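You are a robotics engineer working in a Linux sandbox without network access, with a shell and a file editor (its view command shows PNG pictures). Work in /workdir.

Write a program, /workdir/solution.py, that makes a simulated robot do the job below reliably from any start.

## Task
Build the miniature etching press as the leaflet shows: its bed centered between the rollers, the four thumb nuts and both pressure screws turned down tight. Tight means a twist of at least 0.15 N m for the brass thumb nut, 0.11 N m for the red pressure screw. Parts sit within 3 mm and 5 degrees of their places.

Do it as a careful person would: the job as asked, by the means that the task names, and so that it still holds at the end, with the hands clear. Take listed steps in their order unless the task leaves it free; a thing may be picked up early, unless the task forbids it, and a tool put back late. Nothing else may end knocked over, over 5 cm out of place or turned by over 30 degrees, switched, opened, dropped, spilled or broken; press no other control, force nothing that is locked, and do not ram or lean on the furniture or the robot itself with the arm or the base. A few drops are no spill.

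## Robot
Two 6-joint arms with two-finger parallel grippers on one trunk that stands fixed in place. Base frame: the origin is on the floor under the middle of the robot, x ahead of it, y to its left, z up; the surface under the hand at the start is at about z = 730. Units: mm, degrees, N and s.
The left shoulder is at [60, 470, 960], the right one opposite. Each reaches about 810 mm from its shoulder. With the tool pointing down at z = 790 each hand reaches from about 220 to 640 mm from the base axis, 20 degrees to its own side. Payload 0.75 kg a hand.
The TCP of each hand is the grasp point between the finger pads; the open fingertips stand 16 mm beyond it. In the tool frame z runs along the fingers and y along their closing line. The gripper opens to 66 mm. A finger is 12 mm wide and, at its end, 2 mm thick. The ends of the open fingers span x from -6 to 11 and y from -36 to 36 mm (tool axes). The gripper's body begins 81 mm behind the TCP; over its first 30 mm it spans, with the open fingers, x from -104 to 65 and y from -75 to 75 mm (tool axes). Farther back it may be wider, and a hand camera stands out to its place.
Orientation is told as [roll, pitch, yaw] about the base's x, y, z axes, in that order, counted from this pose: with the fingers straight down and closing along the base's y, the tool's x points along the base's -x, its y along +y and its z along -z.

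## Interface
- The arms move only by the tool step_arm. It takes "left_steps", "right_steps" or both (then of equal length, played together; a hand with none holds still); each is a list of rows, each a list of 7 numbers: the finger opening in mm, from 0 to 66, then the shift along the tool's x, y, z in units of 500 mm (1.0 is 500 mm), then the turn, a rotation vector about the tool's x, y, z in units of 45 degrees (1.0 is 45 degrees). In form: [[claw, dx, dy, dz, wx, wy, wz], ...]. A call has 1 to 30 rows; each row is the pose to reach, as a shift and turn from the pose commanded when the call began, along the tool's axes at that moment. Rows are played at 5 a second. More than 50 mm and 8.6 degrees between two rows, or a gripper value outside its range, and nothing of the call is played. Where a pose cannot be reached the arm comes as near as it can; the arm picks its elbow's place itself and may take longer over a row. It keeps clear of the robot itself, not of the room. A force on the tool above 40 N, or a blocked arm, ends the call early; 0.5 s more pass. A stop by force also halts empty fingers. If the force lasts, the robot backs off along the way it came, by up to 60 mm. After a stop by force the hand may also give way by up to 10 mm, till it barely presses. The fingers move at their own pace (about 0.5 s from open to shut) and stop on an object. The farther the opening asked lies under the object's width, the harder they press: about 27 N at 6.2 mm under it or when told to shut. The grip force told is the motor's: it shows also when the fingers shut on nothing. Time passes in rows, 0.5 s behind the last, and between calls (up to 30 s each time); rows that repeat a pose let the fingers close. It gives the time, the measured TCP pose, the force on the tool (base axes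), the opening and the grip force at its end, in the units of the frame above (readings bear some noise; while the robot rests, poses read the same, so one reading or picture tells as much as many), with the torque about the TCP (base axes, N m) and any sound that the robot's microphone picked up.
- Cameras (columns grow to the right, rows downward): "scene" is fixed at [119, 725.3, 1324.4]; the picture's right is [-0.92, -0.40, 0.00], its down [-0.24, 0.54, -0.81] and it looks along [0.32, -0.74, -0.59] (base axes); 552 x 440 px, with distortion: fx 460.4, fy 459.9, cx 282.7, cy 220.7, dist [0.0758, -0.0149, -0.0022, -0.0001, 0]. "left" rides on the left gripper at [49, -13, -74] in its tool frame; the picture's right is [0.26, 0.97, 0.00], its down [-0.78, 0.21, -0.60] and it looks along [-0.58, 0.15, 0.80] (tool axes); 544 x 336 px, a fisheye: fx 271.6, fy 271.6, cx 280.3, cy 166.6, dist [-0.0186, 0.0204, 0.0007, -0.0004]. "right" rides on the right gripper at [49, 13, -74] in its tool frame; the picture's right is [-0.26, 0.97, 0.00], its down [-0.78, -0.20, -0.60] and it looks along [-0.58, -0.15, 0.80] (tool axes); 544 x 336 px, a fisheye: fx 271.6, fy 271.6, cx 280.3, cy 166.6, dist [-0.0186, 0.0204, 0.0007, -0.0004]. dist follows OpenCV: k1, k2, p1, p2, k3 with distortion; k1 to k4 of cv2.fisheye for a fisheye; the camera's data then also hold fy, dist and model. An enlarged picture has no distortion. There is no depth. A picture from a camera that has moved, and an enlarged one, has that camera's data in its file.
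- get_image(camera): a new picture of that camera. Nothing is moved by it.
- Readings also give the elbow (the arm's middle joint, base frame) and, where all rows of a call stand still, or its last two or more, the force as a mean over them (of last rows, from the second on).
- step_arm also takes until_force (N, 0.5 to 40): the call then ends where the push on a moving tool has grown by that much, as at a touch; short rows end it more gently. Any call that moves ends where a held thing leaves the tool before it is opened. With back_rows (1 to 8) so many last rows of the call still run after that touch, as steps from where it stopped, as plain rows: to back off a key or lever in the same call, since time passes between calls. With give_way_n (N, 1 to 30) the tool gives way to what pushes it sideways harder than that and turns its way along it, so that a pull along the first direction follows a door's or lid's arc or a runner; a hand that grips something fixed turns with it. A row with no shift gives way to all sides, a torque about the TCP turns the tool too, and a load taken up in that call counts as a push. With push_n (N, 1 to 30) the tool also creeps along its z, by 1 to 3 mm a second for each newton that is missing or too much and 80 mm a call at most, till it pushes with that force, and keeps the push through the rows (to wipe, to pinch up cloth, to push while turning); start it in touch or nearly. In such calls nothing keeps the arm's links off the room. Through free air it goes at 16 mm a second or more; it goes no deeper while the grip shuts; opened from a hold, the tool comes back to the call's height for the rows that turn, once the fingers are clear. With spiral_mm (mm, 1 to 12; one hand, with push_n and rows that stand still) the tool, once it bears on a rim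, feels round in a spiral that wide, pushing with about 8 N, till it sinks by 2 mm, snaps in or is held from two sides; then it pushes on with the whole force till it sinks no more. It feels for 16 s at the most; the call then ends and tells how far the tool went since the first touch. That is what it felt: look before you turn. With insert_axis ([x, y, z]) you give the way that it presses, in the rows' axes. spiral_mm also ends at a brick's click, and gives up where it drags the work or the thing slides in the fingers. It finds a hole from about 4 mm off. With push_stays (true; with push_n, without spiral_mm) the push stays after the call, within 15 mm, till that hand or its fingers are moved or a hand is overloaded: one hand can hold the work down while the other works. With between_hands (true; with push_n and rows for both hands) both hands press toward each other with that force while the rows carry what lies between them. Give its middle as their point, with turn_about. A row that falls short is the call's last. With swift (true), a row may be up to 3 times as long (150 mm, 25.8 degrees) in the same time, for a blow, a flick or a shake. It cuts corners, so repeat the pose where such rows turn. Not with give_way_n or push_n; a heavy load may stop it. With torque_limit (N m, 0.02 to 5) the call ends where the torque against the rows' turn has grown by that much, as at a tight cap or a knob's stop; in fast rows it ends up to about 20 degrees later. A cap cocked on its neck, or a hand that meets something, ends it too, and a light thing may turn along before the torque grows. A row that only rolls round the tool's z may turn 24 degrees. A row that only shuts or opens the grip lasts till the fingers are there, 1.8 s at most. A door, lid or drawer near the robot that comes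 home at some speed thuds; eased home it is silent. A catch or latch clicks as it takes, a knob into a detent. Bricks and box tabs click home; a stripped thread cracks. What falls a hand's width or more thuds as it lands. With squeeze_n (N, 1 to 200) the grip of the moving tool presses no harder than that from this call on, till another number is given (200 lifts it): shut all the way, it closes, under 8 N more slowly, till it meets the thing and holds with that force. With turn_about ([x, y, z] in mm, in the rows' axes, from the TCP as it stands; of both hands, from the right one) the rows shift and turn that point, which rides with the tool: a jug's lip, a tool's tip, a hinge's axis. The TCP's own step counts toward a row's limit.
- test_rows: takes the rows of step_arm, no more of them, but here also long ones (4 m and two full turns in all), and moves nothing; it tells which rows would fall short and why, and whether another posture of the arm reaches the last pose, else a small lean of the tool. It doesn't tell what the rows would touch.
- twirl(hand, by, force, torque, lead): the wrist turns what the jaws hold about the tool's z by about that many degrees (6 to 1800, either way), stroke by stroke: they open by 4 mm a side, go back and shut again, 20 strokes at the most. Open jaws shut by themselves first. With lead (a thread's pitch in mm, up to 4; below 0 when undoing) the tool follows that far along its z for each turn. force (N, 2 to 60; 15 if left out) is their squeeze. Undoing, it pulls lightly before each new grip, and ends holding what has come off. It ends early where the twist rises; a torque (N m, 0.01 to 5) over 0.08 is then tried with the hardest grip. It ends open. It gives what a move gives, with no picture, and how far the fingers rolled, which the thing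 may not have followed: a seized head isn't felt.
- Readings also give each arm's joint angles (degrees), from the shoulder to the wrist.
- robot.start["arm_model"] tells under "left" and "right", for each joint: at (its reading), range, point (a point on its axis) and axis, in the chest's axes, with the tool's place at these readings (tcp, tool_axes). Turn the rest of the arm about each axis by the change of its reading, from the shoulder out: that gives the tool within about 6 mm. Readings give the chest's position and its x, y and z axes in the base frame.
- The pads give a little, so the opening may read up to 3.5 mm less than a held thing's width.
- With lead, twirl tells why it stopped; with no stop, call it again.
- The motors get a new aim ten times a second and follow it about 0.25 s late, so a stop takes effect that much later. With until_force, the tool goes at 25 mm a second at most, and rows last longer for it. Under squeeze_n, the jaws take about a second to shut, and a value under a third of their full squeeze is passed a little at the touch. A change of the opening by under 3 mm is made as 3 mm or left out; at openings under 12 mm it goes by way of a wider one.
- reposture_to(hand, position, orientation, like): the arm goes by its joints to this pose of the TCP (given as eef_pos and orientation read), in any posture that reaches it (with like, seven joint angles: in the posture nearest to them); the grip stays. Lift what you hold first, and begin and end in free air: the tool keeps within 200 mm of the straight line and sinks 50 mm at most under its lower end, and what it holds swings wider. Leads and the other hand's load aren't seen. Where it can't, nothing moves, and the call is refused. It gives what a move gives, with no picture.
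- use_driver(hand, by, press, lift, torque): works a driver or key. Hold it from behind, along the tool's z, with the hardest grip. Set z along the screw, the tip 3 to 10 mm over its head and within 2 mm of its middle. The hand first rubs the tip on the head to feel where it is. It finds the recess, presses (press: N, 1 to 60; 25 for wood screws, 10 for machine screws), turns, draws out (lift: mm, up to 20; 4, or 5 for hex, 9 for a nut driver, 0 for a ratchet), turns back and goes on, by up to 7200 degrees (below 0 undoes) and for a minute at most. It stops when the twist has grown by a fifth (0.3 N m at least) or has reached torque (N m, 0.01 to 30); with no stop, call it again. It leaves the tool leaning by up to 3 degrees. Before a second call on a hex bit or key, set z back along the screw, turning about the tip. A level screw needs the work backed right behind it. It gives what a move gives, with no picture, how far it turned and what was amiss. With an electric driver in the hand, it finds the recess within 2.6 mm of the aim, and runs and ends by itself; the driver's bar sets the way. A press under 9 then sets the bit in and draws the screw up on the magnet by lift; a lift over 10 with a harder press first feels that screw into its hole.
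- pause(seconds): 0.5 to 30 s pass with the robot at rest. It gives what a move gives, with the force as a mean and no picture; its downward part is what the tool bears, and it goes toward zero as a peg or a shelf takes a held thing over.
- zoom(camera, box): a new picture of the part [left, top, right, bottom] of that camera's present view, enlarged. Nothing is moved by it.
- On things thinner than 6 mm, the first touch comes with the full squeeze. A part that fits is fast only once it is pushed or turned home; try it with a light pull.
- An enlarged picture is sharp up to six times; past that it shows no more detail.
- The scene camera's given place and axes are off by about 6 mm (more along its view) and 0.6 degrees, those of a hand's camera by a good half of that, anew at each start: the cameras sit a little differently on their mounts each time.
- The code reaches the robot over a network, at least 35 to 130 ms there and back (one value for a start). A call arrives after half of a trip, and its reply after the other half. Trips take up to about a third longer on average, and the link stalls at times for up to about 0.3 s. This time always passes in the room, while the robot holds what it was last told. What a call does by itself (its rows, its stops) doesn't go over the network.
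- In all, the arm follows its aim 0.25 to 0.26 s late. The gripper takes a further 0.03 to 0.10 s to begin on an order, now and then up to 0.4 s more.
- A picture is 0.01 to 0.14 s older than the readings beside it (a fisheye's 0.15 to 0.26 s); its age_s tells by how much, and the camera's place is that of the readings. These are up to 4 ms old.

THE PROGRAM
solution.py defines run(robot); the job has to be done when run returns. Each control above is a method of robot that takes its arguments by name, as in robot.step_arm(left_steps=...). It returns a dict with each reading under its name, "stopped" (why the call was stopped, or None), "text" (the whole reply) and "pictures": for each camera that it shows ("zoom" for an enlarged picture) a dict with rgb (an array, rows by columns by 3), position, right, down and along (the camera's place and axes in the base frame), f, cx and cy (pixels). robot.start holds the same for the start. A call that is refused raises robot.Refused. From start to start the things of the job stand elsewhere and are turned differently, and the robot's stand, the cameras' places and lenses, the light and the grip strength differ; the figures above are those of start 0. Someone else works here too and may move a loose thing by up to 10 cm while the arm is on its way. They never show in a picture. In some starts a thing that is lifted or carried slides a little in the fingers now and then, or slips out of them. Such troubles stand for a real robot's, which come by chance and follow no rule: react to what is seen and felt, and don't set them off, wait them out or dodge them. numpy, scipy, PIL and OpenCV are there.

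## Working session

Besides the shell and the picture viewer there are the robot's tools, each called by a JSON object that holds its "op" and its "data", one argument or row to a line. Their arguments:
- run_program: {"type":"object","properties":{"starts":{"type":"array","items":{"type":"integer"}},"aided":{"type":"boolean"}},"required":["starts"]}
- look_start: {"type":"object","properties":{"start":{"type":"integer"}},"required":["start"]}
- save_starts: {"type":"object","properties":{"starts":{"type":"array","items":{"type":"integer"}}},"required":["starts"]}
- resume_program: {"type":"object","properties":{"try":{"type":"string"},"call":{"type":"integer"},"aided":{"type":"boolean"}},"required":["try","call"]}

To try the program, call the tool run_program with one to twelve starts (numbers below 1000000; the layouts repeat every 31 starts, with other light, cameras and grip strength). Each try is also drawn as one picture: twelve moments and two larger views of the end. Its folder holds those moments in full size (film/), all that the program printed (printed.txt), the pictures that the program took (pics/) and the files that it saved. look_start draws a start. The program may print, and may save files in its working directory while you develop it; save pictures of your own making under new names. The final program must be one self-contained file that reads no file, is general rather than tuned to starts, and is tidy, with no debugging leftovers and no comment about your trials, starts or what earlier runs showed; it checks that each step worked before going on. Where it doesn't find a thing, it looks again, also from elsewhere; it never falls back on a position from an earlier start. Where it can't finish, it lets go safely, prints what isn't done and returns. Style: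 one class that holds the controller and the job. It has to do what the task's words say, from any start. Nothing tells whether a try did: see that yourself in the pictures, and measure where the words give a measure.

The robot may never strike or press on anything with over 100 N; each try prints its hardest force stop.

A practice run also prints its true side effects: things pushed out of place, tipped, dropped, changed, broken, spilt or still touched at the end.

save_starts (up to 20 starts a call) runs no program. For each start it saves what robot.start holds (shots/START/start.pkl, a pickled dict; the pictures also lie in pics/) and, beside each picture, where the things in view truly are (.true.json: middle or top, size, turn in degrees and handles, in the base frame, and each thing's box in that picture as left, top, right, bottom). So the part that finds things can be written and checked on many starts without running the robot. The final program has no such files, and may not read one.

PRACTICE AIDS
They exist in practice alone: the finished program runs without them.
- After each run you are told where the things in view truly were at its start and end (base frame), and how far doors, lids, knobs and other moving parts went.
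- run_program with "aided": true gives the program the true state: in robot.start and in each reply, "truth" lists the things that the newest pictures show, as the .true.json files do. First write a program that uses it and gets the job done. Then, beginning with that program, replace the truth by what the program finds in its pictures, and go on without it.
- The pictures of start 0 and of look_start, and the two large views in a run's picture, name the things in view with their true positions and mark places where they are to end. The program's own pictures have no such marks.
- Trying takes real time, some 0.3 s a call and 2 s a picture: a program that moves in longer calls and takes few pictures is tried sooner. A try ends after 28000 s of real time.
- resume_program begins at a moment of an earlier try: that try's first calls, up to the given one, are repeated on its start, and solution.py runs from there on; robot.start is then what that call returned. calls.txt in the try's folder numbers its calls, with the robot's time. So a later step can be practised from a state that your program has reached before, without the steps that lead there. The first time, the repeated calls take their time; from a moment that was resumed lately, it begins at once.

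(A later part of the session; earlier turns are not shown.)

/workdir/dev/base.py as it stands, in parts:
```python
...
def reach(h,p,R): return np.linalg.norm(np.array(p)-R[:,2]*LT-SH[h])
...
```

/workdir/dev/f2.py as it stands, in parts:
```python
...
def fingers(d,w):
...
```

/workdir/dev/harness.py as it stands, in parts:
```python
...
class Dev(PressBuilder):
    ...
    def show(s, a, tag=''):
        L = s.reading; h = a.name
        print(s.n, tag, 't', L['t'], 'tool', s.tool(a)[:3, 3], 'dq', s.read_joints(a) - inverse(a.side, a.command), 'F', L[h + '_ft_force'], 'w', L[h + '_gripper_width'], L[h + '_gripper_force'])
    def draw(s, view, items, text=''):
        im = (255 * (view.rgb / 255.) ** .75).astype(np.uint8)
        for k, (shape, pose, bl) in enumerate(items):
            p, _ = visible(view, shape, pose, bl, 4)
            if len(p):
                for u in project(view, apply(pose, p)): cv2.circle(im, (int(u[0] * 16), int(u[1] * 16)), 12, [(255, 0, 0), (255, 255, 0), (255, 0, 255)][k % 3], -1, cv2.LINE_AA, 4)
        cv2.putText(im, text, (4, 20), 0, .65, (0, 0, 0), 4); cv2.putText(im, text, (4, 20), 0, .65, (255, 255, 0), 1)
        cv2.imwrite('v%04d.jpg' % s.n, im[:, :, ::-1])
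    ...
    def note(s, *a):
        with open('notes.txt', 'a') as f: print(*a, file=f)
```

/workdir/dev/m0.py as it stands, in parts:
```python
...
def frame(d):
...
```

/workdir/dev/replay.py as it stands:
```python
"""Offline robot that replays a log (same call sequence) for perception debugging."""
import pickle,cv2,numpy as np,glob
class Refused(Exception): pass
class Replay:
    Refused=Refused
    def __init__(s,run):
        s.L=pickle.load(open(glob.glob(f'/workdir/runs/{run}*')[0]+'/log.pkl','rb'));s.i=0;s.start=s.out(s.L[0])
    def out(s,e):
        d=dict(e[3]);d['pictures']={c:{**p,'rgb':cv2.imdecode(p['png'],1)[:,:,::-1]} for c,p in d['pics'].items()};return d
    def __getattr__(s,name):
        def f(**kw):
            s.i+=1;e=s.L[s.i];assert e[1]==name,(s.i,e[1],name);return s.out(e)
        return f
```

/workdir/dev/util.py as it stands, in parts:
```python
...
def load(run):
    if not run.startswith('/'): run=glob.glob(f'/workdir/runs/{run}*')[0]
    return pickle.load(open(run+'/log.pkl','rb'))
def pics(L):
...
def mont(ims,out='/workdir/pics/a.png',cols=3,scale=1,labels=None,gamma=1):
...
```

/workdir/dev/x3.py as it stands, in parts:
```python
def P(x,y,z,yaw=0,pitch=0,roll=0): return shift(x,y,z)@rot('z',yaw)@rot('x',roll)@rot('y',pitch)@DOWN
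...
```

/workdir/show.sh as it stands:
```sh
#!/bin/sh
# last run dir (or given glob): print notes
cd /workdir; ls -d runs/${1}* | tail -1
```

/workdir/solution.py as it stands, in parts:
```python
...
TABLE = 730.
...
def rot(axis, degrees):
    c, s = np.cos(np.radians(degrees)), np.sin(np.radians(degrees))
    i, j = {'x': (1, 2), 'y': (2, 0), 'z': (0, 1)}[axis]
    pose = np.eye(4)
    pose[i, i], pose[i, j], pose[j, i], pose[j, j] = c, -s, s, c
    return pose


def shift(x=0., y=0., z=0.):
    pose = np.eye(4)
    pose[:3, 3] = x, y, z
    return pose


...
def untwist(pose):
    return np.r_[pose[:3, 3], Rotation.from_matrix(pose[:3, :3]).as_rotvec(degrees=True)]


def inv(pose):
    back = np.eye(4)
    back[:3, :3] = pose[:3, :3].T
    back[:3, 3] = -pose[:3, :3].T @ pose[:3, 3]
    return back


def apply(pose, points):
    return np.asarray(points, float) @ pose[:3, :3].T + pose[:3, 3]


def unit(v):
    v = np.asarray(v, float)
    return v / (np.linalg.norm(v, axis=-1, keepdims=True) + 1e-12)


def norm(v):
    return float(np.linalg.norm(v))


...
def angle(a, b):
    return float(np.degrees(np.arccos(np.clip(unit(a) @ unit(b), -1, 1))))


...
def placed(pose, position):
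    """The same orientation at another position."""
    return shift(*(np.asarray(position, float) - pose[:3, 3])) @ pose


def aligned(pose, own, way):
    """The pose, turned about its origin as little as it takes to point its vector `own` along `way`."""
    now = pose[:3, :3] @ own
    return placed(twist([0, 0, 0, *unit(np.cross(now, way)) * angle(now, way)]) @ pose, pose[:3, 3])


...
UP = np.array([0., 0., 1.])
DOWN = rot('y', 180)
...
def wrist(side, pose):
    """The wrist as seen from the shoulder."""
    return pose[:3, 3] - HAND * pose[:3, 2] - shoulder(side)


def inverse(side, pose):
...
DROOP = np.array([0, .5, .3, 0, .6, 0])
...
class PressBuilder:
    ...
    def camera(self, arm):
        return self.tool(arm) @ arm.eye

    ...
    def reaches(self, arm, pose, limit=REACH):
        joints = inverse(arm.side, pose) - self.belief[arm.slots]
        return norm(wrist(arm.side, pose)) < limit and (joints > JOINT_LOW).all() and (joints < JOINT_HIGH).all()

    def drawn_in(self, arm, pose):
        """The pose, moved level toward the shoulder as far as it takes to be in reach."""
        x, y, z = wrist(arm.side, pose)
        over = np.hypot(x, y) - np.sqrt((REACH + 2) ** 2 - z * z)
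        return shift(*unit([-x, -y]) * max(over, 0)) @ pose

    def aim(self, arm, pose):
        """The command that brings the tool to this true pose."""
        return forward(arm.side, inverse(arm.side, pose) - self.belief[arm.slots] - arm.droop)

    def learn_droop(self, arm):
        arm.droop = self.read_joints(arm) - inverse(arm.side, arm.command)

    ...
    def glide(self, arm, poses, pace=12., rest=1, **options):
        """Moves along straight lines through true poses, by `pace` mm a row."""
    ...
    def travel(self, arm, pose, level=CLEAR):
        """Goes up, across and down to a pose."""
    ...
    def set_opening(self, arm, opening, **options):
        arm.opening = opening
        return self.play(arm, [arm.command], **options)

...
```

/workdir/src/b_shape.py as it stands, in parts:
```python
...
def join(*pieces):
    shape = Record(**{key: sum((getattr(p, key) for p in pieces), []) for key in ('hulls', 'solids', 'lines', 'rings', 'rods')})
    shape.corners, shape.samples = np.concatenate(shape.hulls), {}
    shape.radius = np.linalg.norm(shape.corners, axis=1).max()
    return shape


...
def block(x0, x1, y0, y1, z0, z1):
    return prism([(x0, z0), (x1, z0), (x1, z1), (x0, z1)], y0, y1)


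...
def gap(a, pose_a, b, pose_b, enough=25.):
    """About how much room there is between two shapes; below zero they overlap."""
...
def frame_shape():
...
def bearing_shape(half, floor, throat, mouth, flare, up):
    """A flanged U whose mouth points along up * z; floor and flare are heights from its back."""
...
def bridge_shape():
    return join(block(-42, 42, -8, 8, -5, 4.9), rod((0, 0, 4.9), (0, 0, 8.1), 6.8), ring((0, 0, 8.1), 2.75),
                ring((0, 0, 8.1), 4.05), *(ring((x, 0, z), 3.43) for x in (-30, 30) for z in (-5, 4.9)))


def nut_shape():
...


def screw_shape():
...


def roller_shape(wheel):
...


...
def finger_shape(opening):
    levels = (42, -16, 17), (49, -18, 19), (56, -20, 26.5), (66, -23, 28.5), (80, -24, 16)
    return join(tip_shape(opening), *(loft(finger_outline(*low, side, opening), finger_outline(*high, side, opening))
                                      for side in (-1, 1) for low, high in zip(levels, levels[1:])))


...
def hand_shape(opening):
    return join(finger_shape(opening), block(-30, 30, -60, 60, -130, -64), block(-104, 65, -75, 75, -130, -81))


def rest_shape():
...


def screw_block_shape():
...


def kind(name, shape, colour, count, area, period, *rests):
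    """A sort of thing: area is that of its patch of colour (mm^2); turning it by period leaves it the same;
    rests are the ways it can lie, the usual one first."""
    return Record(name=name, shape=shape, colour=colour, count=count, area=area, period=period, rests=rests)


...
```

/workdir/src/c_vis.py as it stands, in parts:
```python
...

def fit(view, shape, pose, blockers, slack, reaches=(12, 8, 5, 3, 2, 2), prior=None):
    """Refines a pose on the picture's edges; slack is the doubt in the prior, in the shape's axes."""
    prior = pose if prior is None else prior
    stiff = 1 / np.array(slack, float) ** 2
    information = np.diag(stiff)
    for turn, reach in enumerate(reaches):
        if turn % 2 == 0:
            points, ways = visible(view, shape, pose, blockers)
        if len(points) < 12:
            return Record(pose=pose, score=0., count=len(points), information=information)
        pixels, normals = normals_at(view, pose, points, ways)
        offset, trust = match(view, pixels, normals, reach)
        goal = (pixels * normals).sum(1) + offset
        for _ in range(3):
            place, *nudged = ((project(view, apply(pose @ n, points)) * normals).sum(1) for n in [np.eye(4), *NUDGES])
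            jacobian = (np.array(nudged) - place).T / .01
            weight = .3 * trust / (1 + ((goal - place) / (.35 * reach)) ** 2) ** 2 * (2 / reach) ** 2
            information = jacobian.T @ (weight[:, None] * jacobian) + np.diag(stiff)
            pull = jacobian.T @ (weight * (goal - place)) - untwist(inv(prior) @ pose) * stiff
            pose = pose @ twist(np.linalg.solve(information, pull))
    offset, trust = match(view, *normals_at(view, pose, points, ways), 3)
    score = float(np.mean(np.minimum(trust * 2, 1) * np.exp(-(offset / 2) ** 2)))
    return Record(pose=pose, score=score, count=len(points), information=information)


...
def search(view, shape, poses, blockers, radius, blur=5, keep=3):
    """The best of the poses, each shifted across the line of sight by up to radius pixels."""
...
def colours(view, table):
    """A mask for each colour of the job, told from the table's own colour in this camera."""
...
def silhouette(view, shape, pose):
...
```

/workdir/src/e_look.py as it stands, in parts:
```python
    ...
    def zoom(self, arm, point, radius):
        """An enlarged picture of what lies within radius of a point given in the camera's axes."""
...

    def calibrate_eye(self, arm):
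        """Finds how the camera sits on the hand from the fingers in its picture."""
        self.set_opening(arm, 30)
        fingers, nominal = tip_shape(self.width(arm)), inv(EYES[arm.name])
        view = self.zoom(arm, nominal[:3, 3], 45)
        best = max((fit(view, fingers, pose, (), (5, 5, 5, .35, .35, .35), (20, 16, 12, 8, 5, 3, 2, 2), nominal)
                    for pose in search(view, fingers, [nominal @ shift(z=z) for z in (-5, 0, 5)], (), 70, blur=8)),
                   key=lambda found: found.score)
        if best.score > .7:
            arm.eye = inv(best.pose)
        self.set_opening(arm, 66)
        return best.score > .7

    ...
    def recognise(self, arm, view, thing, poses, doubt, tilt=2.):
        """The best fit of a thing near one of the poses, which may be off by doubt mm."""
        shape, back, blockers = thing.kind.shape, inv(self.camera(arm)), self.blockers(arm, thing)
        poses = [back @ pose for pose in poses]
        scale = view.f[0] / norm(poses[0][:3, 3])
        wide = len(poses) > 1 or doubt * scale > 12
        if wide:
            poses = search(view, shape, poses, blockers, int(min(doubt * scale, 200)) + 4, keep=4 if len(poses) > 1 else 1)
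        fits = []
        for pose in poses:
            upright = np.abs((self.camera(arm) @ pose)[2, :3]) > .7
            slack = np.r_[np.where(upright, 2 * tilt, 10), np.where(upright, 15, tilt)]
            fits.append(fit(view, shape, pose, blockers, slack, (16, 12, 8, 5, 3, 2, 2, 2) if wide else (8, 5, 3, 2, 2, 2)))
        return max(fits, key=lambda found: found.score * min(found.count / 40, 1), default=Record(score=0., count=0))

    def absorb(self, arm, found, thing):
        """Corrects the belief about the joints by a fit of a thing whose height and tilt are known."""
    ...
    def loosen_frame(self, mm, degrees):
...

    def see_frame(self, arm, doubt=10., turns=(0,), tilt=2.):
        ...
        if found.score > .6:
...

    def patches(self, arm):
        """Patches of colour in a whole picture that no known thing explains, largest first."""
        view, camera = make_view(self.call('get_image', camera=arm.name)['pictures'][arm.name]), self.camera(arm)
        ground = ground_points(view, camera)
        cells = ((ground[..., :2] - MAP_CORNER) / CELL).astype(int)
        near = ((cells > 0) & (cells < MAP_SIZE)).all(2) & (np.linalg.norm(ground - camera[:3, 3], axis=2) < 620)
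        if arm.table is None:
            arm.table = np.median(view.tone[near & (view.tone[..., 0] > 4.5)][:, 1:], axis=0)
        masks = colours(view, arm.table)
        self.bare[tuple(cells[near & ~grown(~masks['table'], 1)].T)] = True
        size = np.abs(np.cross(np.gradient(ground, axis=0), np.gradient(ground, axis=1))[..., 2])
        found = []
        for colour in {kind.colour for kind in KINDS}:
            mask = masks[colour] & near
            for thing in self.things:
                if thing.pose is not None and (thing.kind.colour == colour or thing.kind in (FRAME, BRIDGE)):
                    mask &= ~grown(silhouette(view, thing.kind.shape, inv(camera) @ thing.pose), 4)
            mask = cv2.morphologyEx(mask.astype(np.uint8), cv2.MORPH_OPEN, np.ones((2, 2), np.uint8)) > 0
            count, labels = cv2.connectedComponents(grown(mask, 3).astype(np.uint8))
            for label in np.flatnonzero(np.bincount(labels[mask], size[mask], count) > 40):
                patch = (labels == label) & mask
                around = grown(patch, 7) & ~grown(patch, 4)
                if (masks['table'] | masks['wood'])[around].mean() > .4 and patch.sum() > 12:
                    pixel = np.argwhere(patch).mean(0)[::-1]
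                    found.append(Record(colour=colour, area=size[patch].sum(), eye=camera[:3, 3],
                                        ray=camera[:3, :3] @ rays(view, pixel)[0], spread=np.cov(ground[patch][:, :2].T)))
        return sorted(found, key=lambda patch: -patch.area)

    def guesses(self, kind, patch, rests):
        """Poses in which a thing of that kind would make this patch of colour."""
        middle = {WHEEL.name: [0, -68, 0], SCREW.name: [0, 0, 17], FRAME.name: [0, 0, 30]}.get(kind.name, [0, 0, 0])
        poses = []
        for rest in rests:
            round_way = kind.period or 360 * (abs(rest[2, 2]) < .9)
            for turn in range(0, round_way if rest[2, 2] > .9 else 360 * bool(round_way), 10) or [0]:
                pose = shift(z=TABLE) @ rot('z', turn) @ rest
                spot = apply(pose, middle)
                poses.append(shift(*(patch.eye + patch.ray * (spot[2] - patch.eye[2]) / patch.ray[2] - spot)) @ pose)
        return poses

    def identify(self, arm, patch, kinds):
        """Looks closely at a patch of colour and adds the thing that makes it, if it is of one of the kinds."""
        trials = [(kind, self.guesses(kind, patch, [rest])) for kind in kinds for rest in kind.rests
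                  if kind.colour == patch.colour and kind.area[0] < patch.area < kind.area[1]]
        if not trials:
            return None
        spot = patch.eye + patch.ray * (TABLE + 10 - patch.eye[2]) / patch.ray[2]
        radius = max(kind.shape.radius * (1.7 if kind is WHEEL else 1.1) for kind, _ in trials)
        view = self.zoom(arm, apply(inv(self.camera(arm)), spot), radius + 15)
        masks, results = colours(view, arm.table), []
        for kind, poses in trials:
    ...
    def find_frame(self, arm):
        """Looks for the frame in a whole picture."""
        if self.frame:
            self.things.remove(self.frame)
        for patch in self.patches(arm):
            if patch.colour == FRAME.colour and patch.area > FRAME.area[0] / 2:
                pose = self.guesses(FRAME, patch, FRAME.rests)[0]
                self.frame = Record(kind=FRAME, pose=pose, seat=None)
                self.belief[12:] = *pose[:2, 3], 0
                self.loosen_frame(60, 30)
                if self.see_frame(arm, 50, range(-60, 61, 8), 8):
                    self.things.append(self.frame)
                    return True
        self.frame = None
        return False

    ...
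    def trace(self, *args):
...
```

```bash
cd /workdir; python3 -c "
import sys; sys.path.insert(0,'dev')
from util import *
import re
L=load('011');P=pics(L)
T=[e[3]['text'] for e in L if e[1]=='test_rows']
i=0
for y in (-100,-250):
  for z in (745,850):
    for yaw in (0,90,180):
        print(y,z,yaw,[(re.findall(r'short by ([\d.]+) mm',t) or ['0'])[0] for t in T[i:i+7]]);i+=7
ks=[k for k,p in P.items() if not isinstance(k,str)]
mont([P[k]['rgb'] for k in ks],cols=3,scale=1,labels=ks,gamma=.5)
"
```

```text
-100 745 0 ['0', '6.0', '25.0', '26.0', '43.0', '64.0', '79.0']
-100 745 90 ['0', '20.0', '38.0', '65.0', '82.0', '99.0', '116.0']
-100 745 180 ['0', '0', '0', '9.0', '41.0', '62.0', '82.0']
-100 850 0 ['0', '0', '0', '0', '7.0', '11.0', '12.0']
-100 850 90 ['0', '0', '0', '6.0', '7.0', '8.0', '8.0']
-100 850 180 ['0', '0', '0', '0', '0', '8.0', '8.0']
-250 745 0 ['0', '8.0', '24.0', '26.0', '42.0', '64.0', '79.0']
-250 745 90 ['0', '20.0', '39.0', '65.0', '82.0', '99.0', '116.0']
-250 745 180 ['0', '0', '0', '10.0', '41.0', '62.0', '82.0']
-250 850 0 ['0', '0', '0', '0', '7.0', '11.0', '12.0']
-250 850 90 ['0', '0', '0', '6.0', '7.0', '8.0', '8.0']
-250 850 180 ['0', '0', '0', '0', '0', '8.0', '8.0']
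```

View /workdir/pics/a.png

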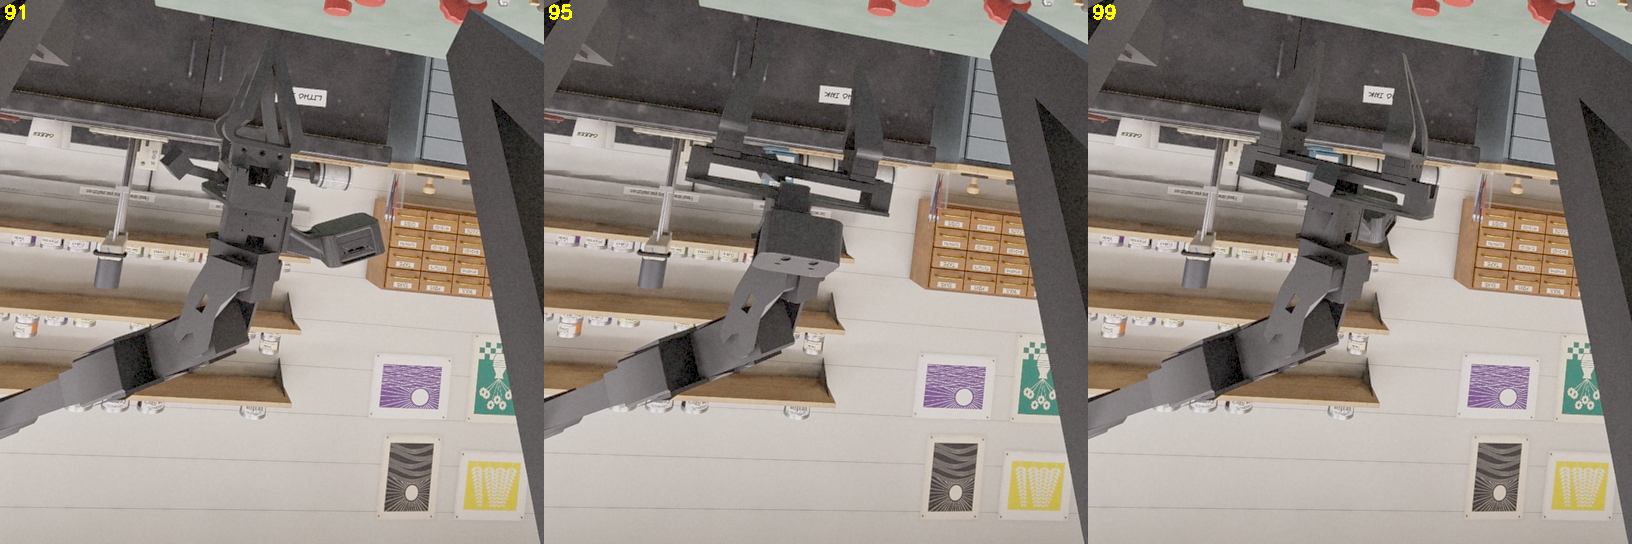

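```bash
cd /workdir
python3 - <<'E'
p='/workdir/src/b_shape.py';s=open(p).read()
s=s.replace('(66, -23, 28.5), (80, -24, 16)','(66, -23, 28.5), (80, -24, 17), (97, -22, 20)')
s=s.replace('''    return join(finger_shape(opening), block(-30, 30, -60, 60, -130, -64), block(-104, 65, -75, 75, -130, -81))
''','''    """Fingers, their rail, the wrist, the camera and the housing opposite it."""
    return join(finger_shape(opening), block(-22, 22, -75, 75, -108, -81), block(-28, 28, -32, 32, -200, -108),
                block(40, 65, -23, 23, -94, -68), block(-104, -28, -28, 28, -155, -105))
''')
a=s.index('def kind(');
s=s[:a]+'''def grasps(point, width, turn=0, tilts=(0,), cost=0., lead=3.4):
    """Tool poses in a thing's axes with the fingertips at a point, closing along its y axis turned by `turn`."""
    return [Record(tool=shift(*point) @ rot('z', turn) @ rot('y', tilt) @ DOWN @ rot('z', flip) @ shift(-lead, 0, -16),
                   width=width, cost=cost) for tilt in tilts for flip in (0, 180)]


def lying(height, axis='x', degrees=0.):
    return shift(z=height) @ rot(axis, degrees)


ALL_ROUND, HALF_TURN = range(0, 360, 10), [np.eye(4), rot('z', 180)]
SPINS, ROLLS = [rot('z', a) for a in range(0, 360, 15)], [rot('y', a) for a in ALL_ROUND]
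ROLLER_TILTS = 0, -10, 10, -20, 20

# The sorts of things. area: of its patch of colour in mm^2; middle: of that patch; alike: turns that leave it the same;
# rests: the ways it can lie, the usual one first; grasps: for putting it in place; handles: only for moving it about.
FRAME = Record(name='frame', shape=frame_shape(), colour='blue', count=1, area=(9000, 60000), middle=(0, 0, 30),
               alike=HALF_TURN, rests=[lying(0)], grasps=[], handles=[])
LOWER = Record(name='lower bearing', shape=bearing_shape(8.9, 6.6, 5.4, 7.6, 13.8, 1), colour='brass', count=2,
               area=(150, 1500), middle=(0, 0, 0), alike=HALF_TURN,
               rests=[lying(9), lying(9.5, 'x', 90), lying(14, 'y', 90), lying(9, 'x', 180)],
               grasps=grasps((0, 0, -5.5), 19, 0, (0, -10, 10)),
               handles=grasps((0, 0, -5), 19, 0, ALL_ROUND) + grasps((0, 7, 0), 27.8, 90, ALL_ROUND, 1))
UPPER = Record(name='upper bearing', shape=bearing_shape(10.9, 9.4, 5.55, 8.65, 16, -1), colour='grey', count=2,
               area=(200, 1700), middle=(0, 0, 0), alike=HALF_TURN,
               rests=[lying(11), lying(9.5, 'x', 90), lying(14, 'y', 90), lying(11, 'x', 180)],
               grasps=grasps((0, 0, 5), 19, 0, (0, -10, 10)),
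               handles=grasps((0, 0, 5), 19, 0, ALL_ROUND) + grasps((0, 7, 0), 27.8, 90, ALL_ROUND, 1))
BRIDGE = Record(name='bridge', shape=bridge_shape(), colour='blue', count=2, area=(350, 2800), middle=(0, 0, 0),
                alike=HALF_TURN, rests=[lying(5), lying(8, 'x', 90), lying(8, 'x', 180)],
                grasps=grasps((0, 0, -1.5), 16, 0, (0, -10, 10)),
                handles=grasps((0, 0, 0), 16, 0, ALL_ROUND) + grasps((20, 0, 0), 16, 0, ALL_ROUND, .5))
NUT = Record(name='thumb nut', shape=nut_shape(), colour='brass', count=4, area=(40, 800), middle=(0, 0, 0), alike=SPINS,
             rests=[lying(7), lying(9.7, 'x', 90), lying(7, 'x', 180)],
             grasps=grasps((0, 0, -.5), 19.4, lead=2)[:1], handles=grasps((0, 0, 1), 19.4, 0, ALL_ROUND))
SCREW = Record(name='pressure screw', shape=screw_shape(), colour='red', count=2, area=(150, 1200), middle=(0, 0, 17),
               alike=SPINS, rests=[lying(28), lying(7.5, 'x', 73), lying(22, 'x', 180)],
               grasps=grasps((0, 0, 13.5), 25.4, lead=2)[:1], handles=grasps((0, 0, 15), 25.4, 0, ALL_ROUND))
WHEEL = Record(name='handwheel roller', shape=roller_shape(True), colour='red', count=1, area=(300, 2200),
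               middle=(0, -68, 0), alike=ROLLS, rests=[lying(25), lying(15.6, 'x', -4.9)],
               grasps=grasps((0, -4, -4), 26, 90, ROLLER_TILTS), handles=[])
ROLLER = Record(name='plain roller', shape=roller_shape(False), colour='grey', count=1, area=(500, 3500),
                middle=(0, 0, 0), alike=ROLLS + [rot('z', 180) @ roll for roll in ROLLS], rests=[lying(25), lying(13)],
                grasps=grasps((0, 0, -4), 26, 90, ROLLER_TILTS), handles=[])
BED = Record(name='bed', shape=join(block(-95, 95, -29, 29, -4, 4)), colour='orange', count=1, area=(5000, 16000),
             middle=(0, 0, 0), alike=HALF_TURN, rests=[lying(4)],
             grasps=grasps((55, 0, -1), 58, 0, (0, 10, 20)) + grasps((85, 0, -1), 58, 0, (0, -10, 10, 20), 3),
             handles=grasps((0, 0, -1), 58, 0, range(-40, 41, 10)) + grasps((45, 0, -1), 58, 0, range(-40, 41, 10), 1))
REST = Record(name='roller rest', shape=rest_shape(), colour='wood', count=1, area=(4500, 20000), middle=(0, 0, 0),
              alike=HALF_TURN, rests=[lying(0)], grasps=[], handles=[])
BLOCK = Record(name='screw block', shape=screw_block_shape(), colour='wood', count=1, area=(1300, 7000),
               middle=(0, 0, 15), alike=HALF_TURN, rests=[lying(0)], grasps=[], handles=[])
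KINDS = FRAME, BED, BRIDGE, LOWER, UPPER, NUT, SCREW, WHEEL, ROLLER, BLOCK, REST


def seats(kind, places, height, entry, drop=0.):
    """Places in the frame's axes; a part first meets the frame at the height `entry` and is let go `drop` above its place."""
    return [Record(kind=kind, pose=shift(x, y, height), entry=entry - height, drop=drop) for x, y in places]


MIDDLE, SIDES, STUDS = [(0, 0)], [(0, -42), (0, 42)], [(30, 42), (-30, -42), (-30, 42), (30, -42)]
LAID = (seats(LOWER, SIDES, 26.9, 91.2) + seats(WHEEL, MIDDLE, 29.6, 49) + seats(BED, MIDDLE, 47.2, 51.3)
        + seats(ROLLER, MIDDLE, 64.2, 66) + seats(UPPER, SIDES, 67.6, 93.2, 7) + seats(BRIDGE, SIDES, 87.2, 109))
SCREWED = seats(NUT, STUDS, 99.1, 111) + seats(SCREW, SIDES, 100.5, 117.2)
PLATFORM = join(block(-100, 185, -700, 700, 600, 843))

'''
open(p,'w').write(s)

p='/workdir/src/c_vis.py';s=open(p).read()
s=s.replace('''def fit(view, shape, pose, blockers, slack, reaches=(12, 8, 5, 3, 2, 2), prior=None):
    """Refines a pose on the picture's edges; slack is the doubt in the prior, in the shape's axes."""
    prior = pose if prior is None else prior
    stiff = 1 / np.array(slack, float) ** 2
    information = np.diag(stiff)
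''','''def stiffness(slack, pose=np.eye(4)):
    """The weight of a prior, in the axes of a thing at pose, that is off by slack (shifts, then turns) in outer axes."""
    axes = np.kron(np.eye(2), pose[:3, :3])
    return axes.T @ np.diag(1 / np.array(slack, float) ** 2) @ axes


def fit(view, shape, pose, blockers, stiff, reaches, prior=None):
    """Refines a pose on the picture's edges, looking as many pixels to either side as reaches gives for each round."""
    prior, information = pose if prior is None else prior, stiff
''').replace('jacobian) + np.diag(stiff)','jacobian) + stiff').replace('- untwist(inv(prior) @ pose) * stiff','- stiff @ untwist(inv(prior) @ pose)')
open(p,'w').write(s)

p='/workdir/src/e_look.py';s=open(p).read()
s=s.replace('(5, 5, 5, .35, .35, .35), (20','stiffness((5, 5, 5, .35, .35, .35)), (20')
s=s.replace('''        fits = []
        for pose in poses:
            upright = np.abs((self.camera(arm) @ pose)[2, :3]) > .7
            slack = np.r_[np.where(upright, 2 * tilt, 10), np.where(upright, 15, tilt)]
            fits.append(fit(view, shape, pose, blockers, slack, (16, 12, 8, 5, 3, 2, 2, 2) if wide else (8, 5, 3, 2, 2, 2)))
''','''        fits = [fit(view, shape, pose, blockers, stiffness((10, 10, 2 * tilt, tilt, tilt, 15), inv(back) @ pose),
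                    (16, 12, 8, 5, 3, 2, 2, 2) if wide else (8, 5, 3, 2, 2, 2)) for pose in poses]
''')
a=s.index('        middle = {WHEEL.name');b=s.index('    def identify')
s=s[:a]+'''        poses = []
        for turn in ALL_ROUND:
            pose = shift(z=TABLE) @ rot('z', turn) @ rest
            if all(difference(kind, pose, other)[1] > 6 for other in poses):
                spot = apply(pose, kind.middle)
                poses.append(shift(*(patch.eye + patch.ray * (spot[2] - patch.eye[2]) / patch.ray[2] - spot)) @ pose)
        return poses

'''+s[b:]
s=s.replace('def guesses(self, kind, patch, rests):','def guesses(self, kind, patch, rest):').replace('self.guesses(kind, patch, [rest])','self.guesses(kind, patch, rest)').replace('self.guesses(FRAME, patch, FRAME.rests)','self.guesses(FRAME, patch, FRAME.rests[0])')
s=s.replace('''    def patches(self, arm):''','''    def see(self, arm, thing, doubt=10.):
        """Finds a thing again near where it is believed to rest."""
        view = self.zoom(arm, apply(inv(self.camera(arm)), thing.pose[:3, 3]), 1.1 * thing.kind.shape.radius + doubt + 4)
        found = self.recognise(arm, view, thing, [thing.pose], doubt)
        good = found.score > .5 and colours(view, arm.table)['table'][silhouette(view, thing.kind.shape, found.pose)].mean() < .15
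        if good:
            self.absorb(arm, found, thing)
        return good

    def see_held(self, arm, doubt=1.):
        """Measures how the held part sits in the fingers."""
        shape, back = arm.held.kind.shape, inv(arm.eye)
        view = self.zoom(arm, apply(back, arm.grip[:3, 3]), 1.1 * shape.radius + 6)
        blockers, stiff = self.blockers(arm, arm.held), stiffness((3, .7, 3, 2, 8, 3), arm.grip)
        starts = [back @ arm.grip]
        if doubt > 1:
            turned = [back @ shift(z=16) @ rot('y', a) @ shift(z=-16) @ arm.grip for a in range(-20, 21, 5)]
            starts += search(view, shape, turned, blockers, int(doubt * view.f[0] / 105), keep=3)
        found = max((fit(view, shape, pose, blockers, stiff, (12, 8, 5, 3, 2, 2, 2, 2)) for pose in starts),
                    key=lambda found: found.score)
        self.trace_held(arm, view, found)
        if found.score > .5:
            arm.grip = arm.eye @ found.pose
        return found.score > .5

    def patches(self, arm):''')
s+='''
    def trace_held(self, *args):
        pass

'''
open(p,'w').write(s)

p='/workdir/src/b_shape.py';s=open(p).read()
s+='''
def nearest_alike(kind, pose, other):
    """Of the poses that put a thing just where `pose` does, the one turned most like `other`."""
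    if kind.alike is SPINS:
        return aligned(placed(other, pose[:3, 3]), UP, pose[:3, 2])
    if kind in (WHEEL, ROLLER):
        way = pose[:3, 1] * (np.sign(pose[:3, 1] @ other[:3, 1]) if kind is ROLLER else 1)
        return aligned(placed(other, pose[:3, 3]), [0, 1, 0], way)
    return max((pose @ turn for turn in kind.alike), key=lambda p: np.trace(p[:3, :3].T @ other[:3, :3]))


def difference(kind, pose, other):
    """How far apart two poses of a thing are, in mm and degrees."""
    way = untwist(inv(nearest_alike(kind, pose, other)) @ other)
    return norm(way[:3]), norm(way[3:])

'''
open(p,'w').write(s)
E
cat > src/f_plan.py <<'E'
    # ------------------------------------------------------------ choosing grasps

    def strain(self, arm, tool):
        """How awkward a tool pose is for the arm; infinite where it is out of reach."""
        if tool[2, 2] > -.62 or not self.reaches(arm, tool):
            return np.inf
        joints = inverse(arm.side, tool)
        return ((angle(-tool[:3, 2], UP) / 22) ** 2 + max(0., norm(wrist(arm.side, tool)) - 560) / 25
                + (joints[3] / 70) ** 2 + (joints[5] / 160) ** 4)

    def is_free(self, arm, tool, opening, thing, margin=2.5):
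        """Whether the hand can come straight down to this pose without touching anything but the thing."""
        hand = hand_shape(round(opening))
        if apply(tool, hand.corners)[:, 2].min() < TABLE + .5 or gap(hand, self.aim(arm, tool), PLATFORM, np.eye(4), 5) < 4:
            return False
        return all(gap(hand, shift(z=up) @ tool, other.kind.shape, other.pose, margin + 1) > margin
                   for other in self.things if other is not thing and norm(other.pose[:2, 3] - tool[:2, 3]) < 250
                   for up in (0, 20, 45))

    def easiest(self, arm, tools, opening, thing, margin=2.5):
        """The least awkward of the tool poses that is free, with its cost."""
        for cost, tool in sorted(((self.strain(arm, tool), tool) for tool in tools), key=lambda option: option[0])[:30]:
            if cost < np.inf and self.is_free(arm, tool, opening, thing, margin):
                return cost, tool
        return np.inf, None

    def plan(self, thing, choices, goals, arms):
        """The best way to take a thing and bring it to one of the goals, each a cost and a pose."""
        kind, options, best = thing.kind, [], None
        for arm, grasp in product(arms, choices):
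            tools = [thing.pose @ turn @ grasp.tool for turn in kind.alike]
            options.append((grasp.cost + min(self.strain(arm, tool) for tool in tools), arm, grasp, tools))
        for least, arm, grasp, tools in sorted(options, key=lambda option: option[0]):
            if least >= (best.cost if best else np.inf):
                break
            cost, take = self.easiest(arm, tools, min(grasp.width + 14, 66), thing)
            for extra, goal in goals if take is not None else ():
                if best and cost + grasp.cost + extra >= best.cost:
                    break
                more, put = self.easiest(arm, [goal @ turn @ grasp.tool for turn in kind.alike], grasp.width + 5, thing, 1.)
                if put is not None and (not best or cost + grasp.cost + extra + more < best.cost):
                    best = Record(cost=cost + grasp.cost + extra + more, arm=arm, thing=thing, width=grasp.width,
                                  take=inv(thing.pose) @ take, grip=inv(grasp.tool), goal=put @ inv(grasp.tool))
        return best

    # ------------------------------------------------------------ taking and letting go

    def hover(self, arm, tool, thing):
        """Brings the hand near a grasp, with the thing in view."""
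        for back in 70, 55, 40, 25:
            pose = self.drawn_in(arm, shift(z=70 - back) @ tool @ shift(z=-back))
            if self.is_free(arm, pose, arm.opening, thing):
                break
        self.travel(arm, pose)

    def take(self, plan):
        """Grasps a thing as planned and lifts it a little; False if it isn't in the hand then."""
        arm, thing = plan.arm, plan.thing
        arm.opening = min(plan.width + 14, 66)
        self.hover(arm, thing.pose @ plan.take, thing)
        before = thing.pose
        if not self.see(arm, thing, 14):
            return False
        top = apply(thing.pose, thing.kind.shape.corners * [1, thing.kind is not WHEEL, 1])[:, 2].max()
        for _ in range(3):
            tool = nearest_alike(thing.kind, thing.pose, before) @ plan.take
            above = shift(z=min(top + 4 - apply(tool, [0, 0, 16])[2], 22)) @ tool
            self.settle(arm, above, .7, tries=3)
            if not self.see(arm, thing, 3):
                return False
            tool = nearest_alike(thing.kind, thing.pose, before) @ plan.take
            if norm((tool - self.tool(arm))[:2, 3]) < 1.2:
                break
        self.glide(arm, [tool], 6)
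        self.close(arm)
        if abs(self.width(arm) - plan.width + 1.5) > 3:
            self.let_go(arm, plan.width + 14)
            return False
        arm.held, arm.grip = thing, nearest_alike(thing.kind, inv(self.tool(arm)) @ thing.pose, plan.grip)
        arm.grip[1, 3] = plan.grip[1, 3]
        self.glide(arm, [self.drawn_in(arm, shift(z=45) @ tool)], 10)
        return self.see_held(arm, 4)

    def close(self, arm):
        self.set_opening(arm, 0)

    def let_go(self, arm, opening):
        """Opens the fingers and draws them straight up."""
        self.set_opening(arm, min(opening, 66))
        arm.held = None
        self.glide(arm, [self.drawn_in(arm, shift(z=45) @ self.tool(arm))], 10, 0)

    # ------------------------------------------------------------ moving the frame

    def drive(self, arm, tool, way):
        """Forces the tool along a level line in short steps, leading the soft joints by as much as they lag."""
        count = int(norm(way) / 12) + 1
        for step in range(1, count + 5):
            goal = shift(*np.multiply(way, min(step / count, 1))) @ tool
            if self.glide(arm, [goal], 8, 0):
                break
            self.learn_droop(arm)
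            if step >= count and norm((self.tool(arm) - goal)[:2, 3]) < 2.5:
                break
        arm.droop = DROOP
        self.glide(arm, [self.tool(arm)], 15)

    def handle_for(self, start, way):
        """The arm and the tool pose, in the frame's axes, with which to move the frame along x or y."""
        if way[0]:
            tools, opening = grasps((-68.1, 0, 32), 12, 90, (0, -10, 10, -20, 20)), 26
        else:
            side = -np.sign(way[1])
            tools, opening = grasps((0, side * 57, 19), 66, 90, (-side * 23, -side * 30)), 66
        options = [(sum(self.strain(arm, shift(*np.multiply(way, share)) @ start @ grasp.tool) for share in (0, 1)), arm, grasp.tool)
                   for arm, grasp in product(self.arms, tools)]
        for cost, arm, tool in sorted(options, key=lambda option: option[0]):
            if cost < np.inf and all(self.is_free(arm, shift(*np.multiply(way, share)) @ start @ tool, opening, self.frame)
                                     for share in (0, 1)):
                return Record(arm=arm, tool=tool, opening=opening, way=np.array(way, float))
        return None

    def move_frame(self, leg):
        """Tows the frame by its near wall, or shoves it sideways with both fingertips."""
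        arm, towing = leg.arm, leg.way[0] != 0
        arm.opening = leg.opening
        self.travel(arm, self.drawn_in(arm, shift(z=110) @ self.frame.pose @ leg.tool))
        if not self.see_frame(arm, 15):
            return
        tool = self.frame.pose @ leg.tool
        self.settle(arm, shift(z=25) @ tool, 1.5, tries=2)
        self.glide(arm, [tool], 8)
        if towing:
            self.close(arm)
        self.drive(arm, tool, [*(leg.way + (0 if towing else 4) * unit(leg.way)), 0])
        moved = (self.tool(arm) - tool)[:2, 3]
        if towing:
            self.set_opening(arm, leg.opening)
        back = shift(*-unit(leg.way) * (0 if towing else 5)) @ self.tool(arm)
        self.glide(arm, [back, self.drawn_in(arm, shift(z=110) @ back)], 15)
        self.belief[12:14] += moved
        self.frame.pose = shift(*moved) @ self.frame.pose
        self.loosen_frame(20, 15)
        self.see_frame(arm, 20, range(-24, 25, 6))

    # ------------------------------------------------------------ putting parts in place

    def line_up(self, arm, seat, tries=5):
        """Brings the held part to just above where it meets the frame, measuring both, till they are in line."""
        for _ in range(tries):
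            self.settle(arm, self.tool_for(arm, seat, seat.entry + 2.5))
            self.loosen_frame(.5, .3)
            if not (self.see_frame(arm, 2) and self.see_held(arm)):
                return False
            miss = untwist(inv(self.place_for(arm, seat)) @ self.tool(arm) @ arm.grip)
            self.note('miss', miss)
            if norm(miss[:2]) < .35 and norm(miss[3:]) < 1.5:
                break
        return True

    def place_for(self, arm, seat):
        return nearest_alike(seat.kind, self.frame.pose @ seat.pose, arm.goal)

    def tool_for(self, arm, seat, height):
        return shift(z=height) @ self.place_for(arm, seat) @ inv(arm.grip)

    def height_over(self, arm, seat):
        return (self.tool(arm) @ arm.grip)[2, 3] - TABLE - seat.pose[2, 3]
E
cat >> dev/harness.py <<'E'
    def trace_held(s, arm, view, found):
        t = 'held %s s%.2f n%d' % (arm.held.kind.name[:9], found.score, found.count)
        s.note(s.n, t, 'change', untwist(inv(arm.grip) @ arm.eye @ found.pose), 'pos', (arm.eye @ found.pose)[:3, 3], 'w', s.width(arm))
        s.draw(view, [(arm.held.kind.shape, found.pose, s.blockers(arm, arm.held))], t)
    def recognise(s, arm, view, thing, poses, doubt, tilt=2.):
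        f = super().recognise(arm, view, thing, poses, doubt, tilt)
        if f.score and thing in s.things: s.draw(view, [(thing.kind.shape, f.pose, s.blockers(arm, thing))], '%s s%.2f n%d' % (thing.kind.name, f.score, f.count))
        return f
    def settle(s, arm, pose, *a, **k):
        n = s.n; super().settle(arm, pose, *a, **k)
        s.note(s.n, 'settle', s.n - n, 'err', (s.tool(arm) - pose)[:3, 3], untwist(inv(pose) @ s.tool(arm))[3:], 'droop', arm.droop)
    def mark(s, name):
        state = {k: v for k, v in s.__dict__.items() if k not in ('robot', 'log', 'reading')}
        class Pk(pickle.Pickler):
            def persistent_id(self, o): return IDS.get(id(o))
        with open('state_%d.pkl' % s.n, 'wb') as f: Pk(f).dump(state)
        s.note(s.n, '==== MARK', name, 't', s.reading['t'])
    def restore(s, path):
        class Un(pickle.Unpickler):
            def persistent_load(self, k): return NAMED[k]
        s.__dict__.update(Un(open(path, 'rb')).load()); s.log = []
NAMED = {k.name: k for k in KINDS}; NAMED.update({'seat%d' % i: t for i, t in enumerate(LAID + SCREWED)}); IDS = {id(v): k for k, v in NAMED.items()}
E
grep -n "thing in s.things" dev/harness.py | head -1; python3 - <<'E'
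from types import SimpleNamespace as R
import numpy as np
try: print(R(a=np.zeros(3)) in [R(a=np.ones(3))])
except Exception as e: print('ERR',e)
E
```

```text
46:        if f.score and thing in s.things: s.draw(view, [(thing.kind.shape, f.pose, s.blockers(arm, thing))], '%s s%.2f n%d' % (thing.kind.name, f.score, f.count))
ERR The truth value of an array with more than one element is ambiguous. Use a.any() or a.all()
```

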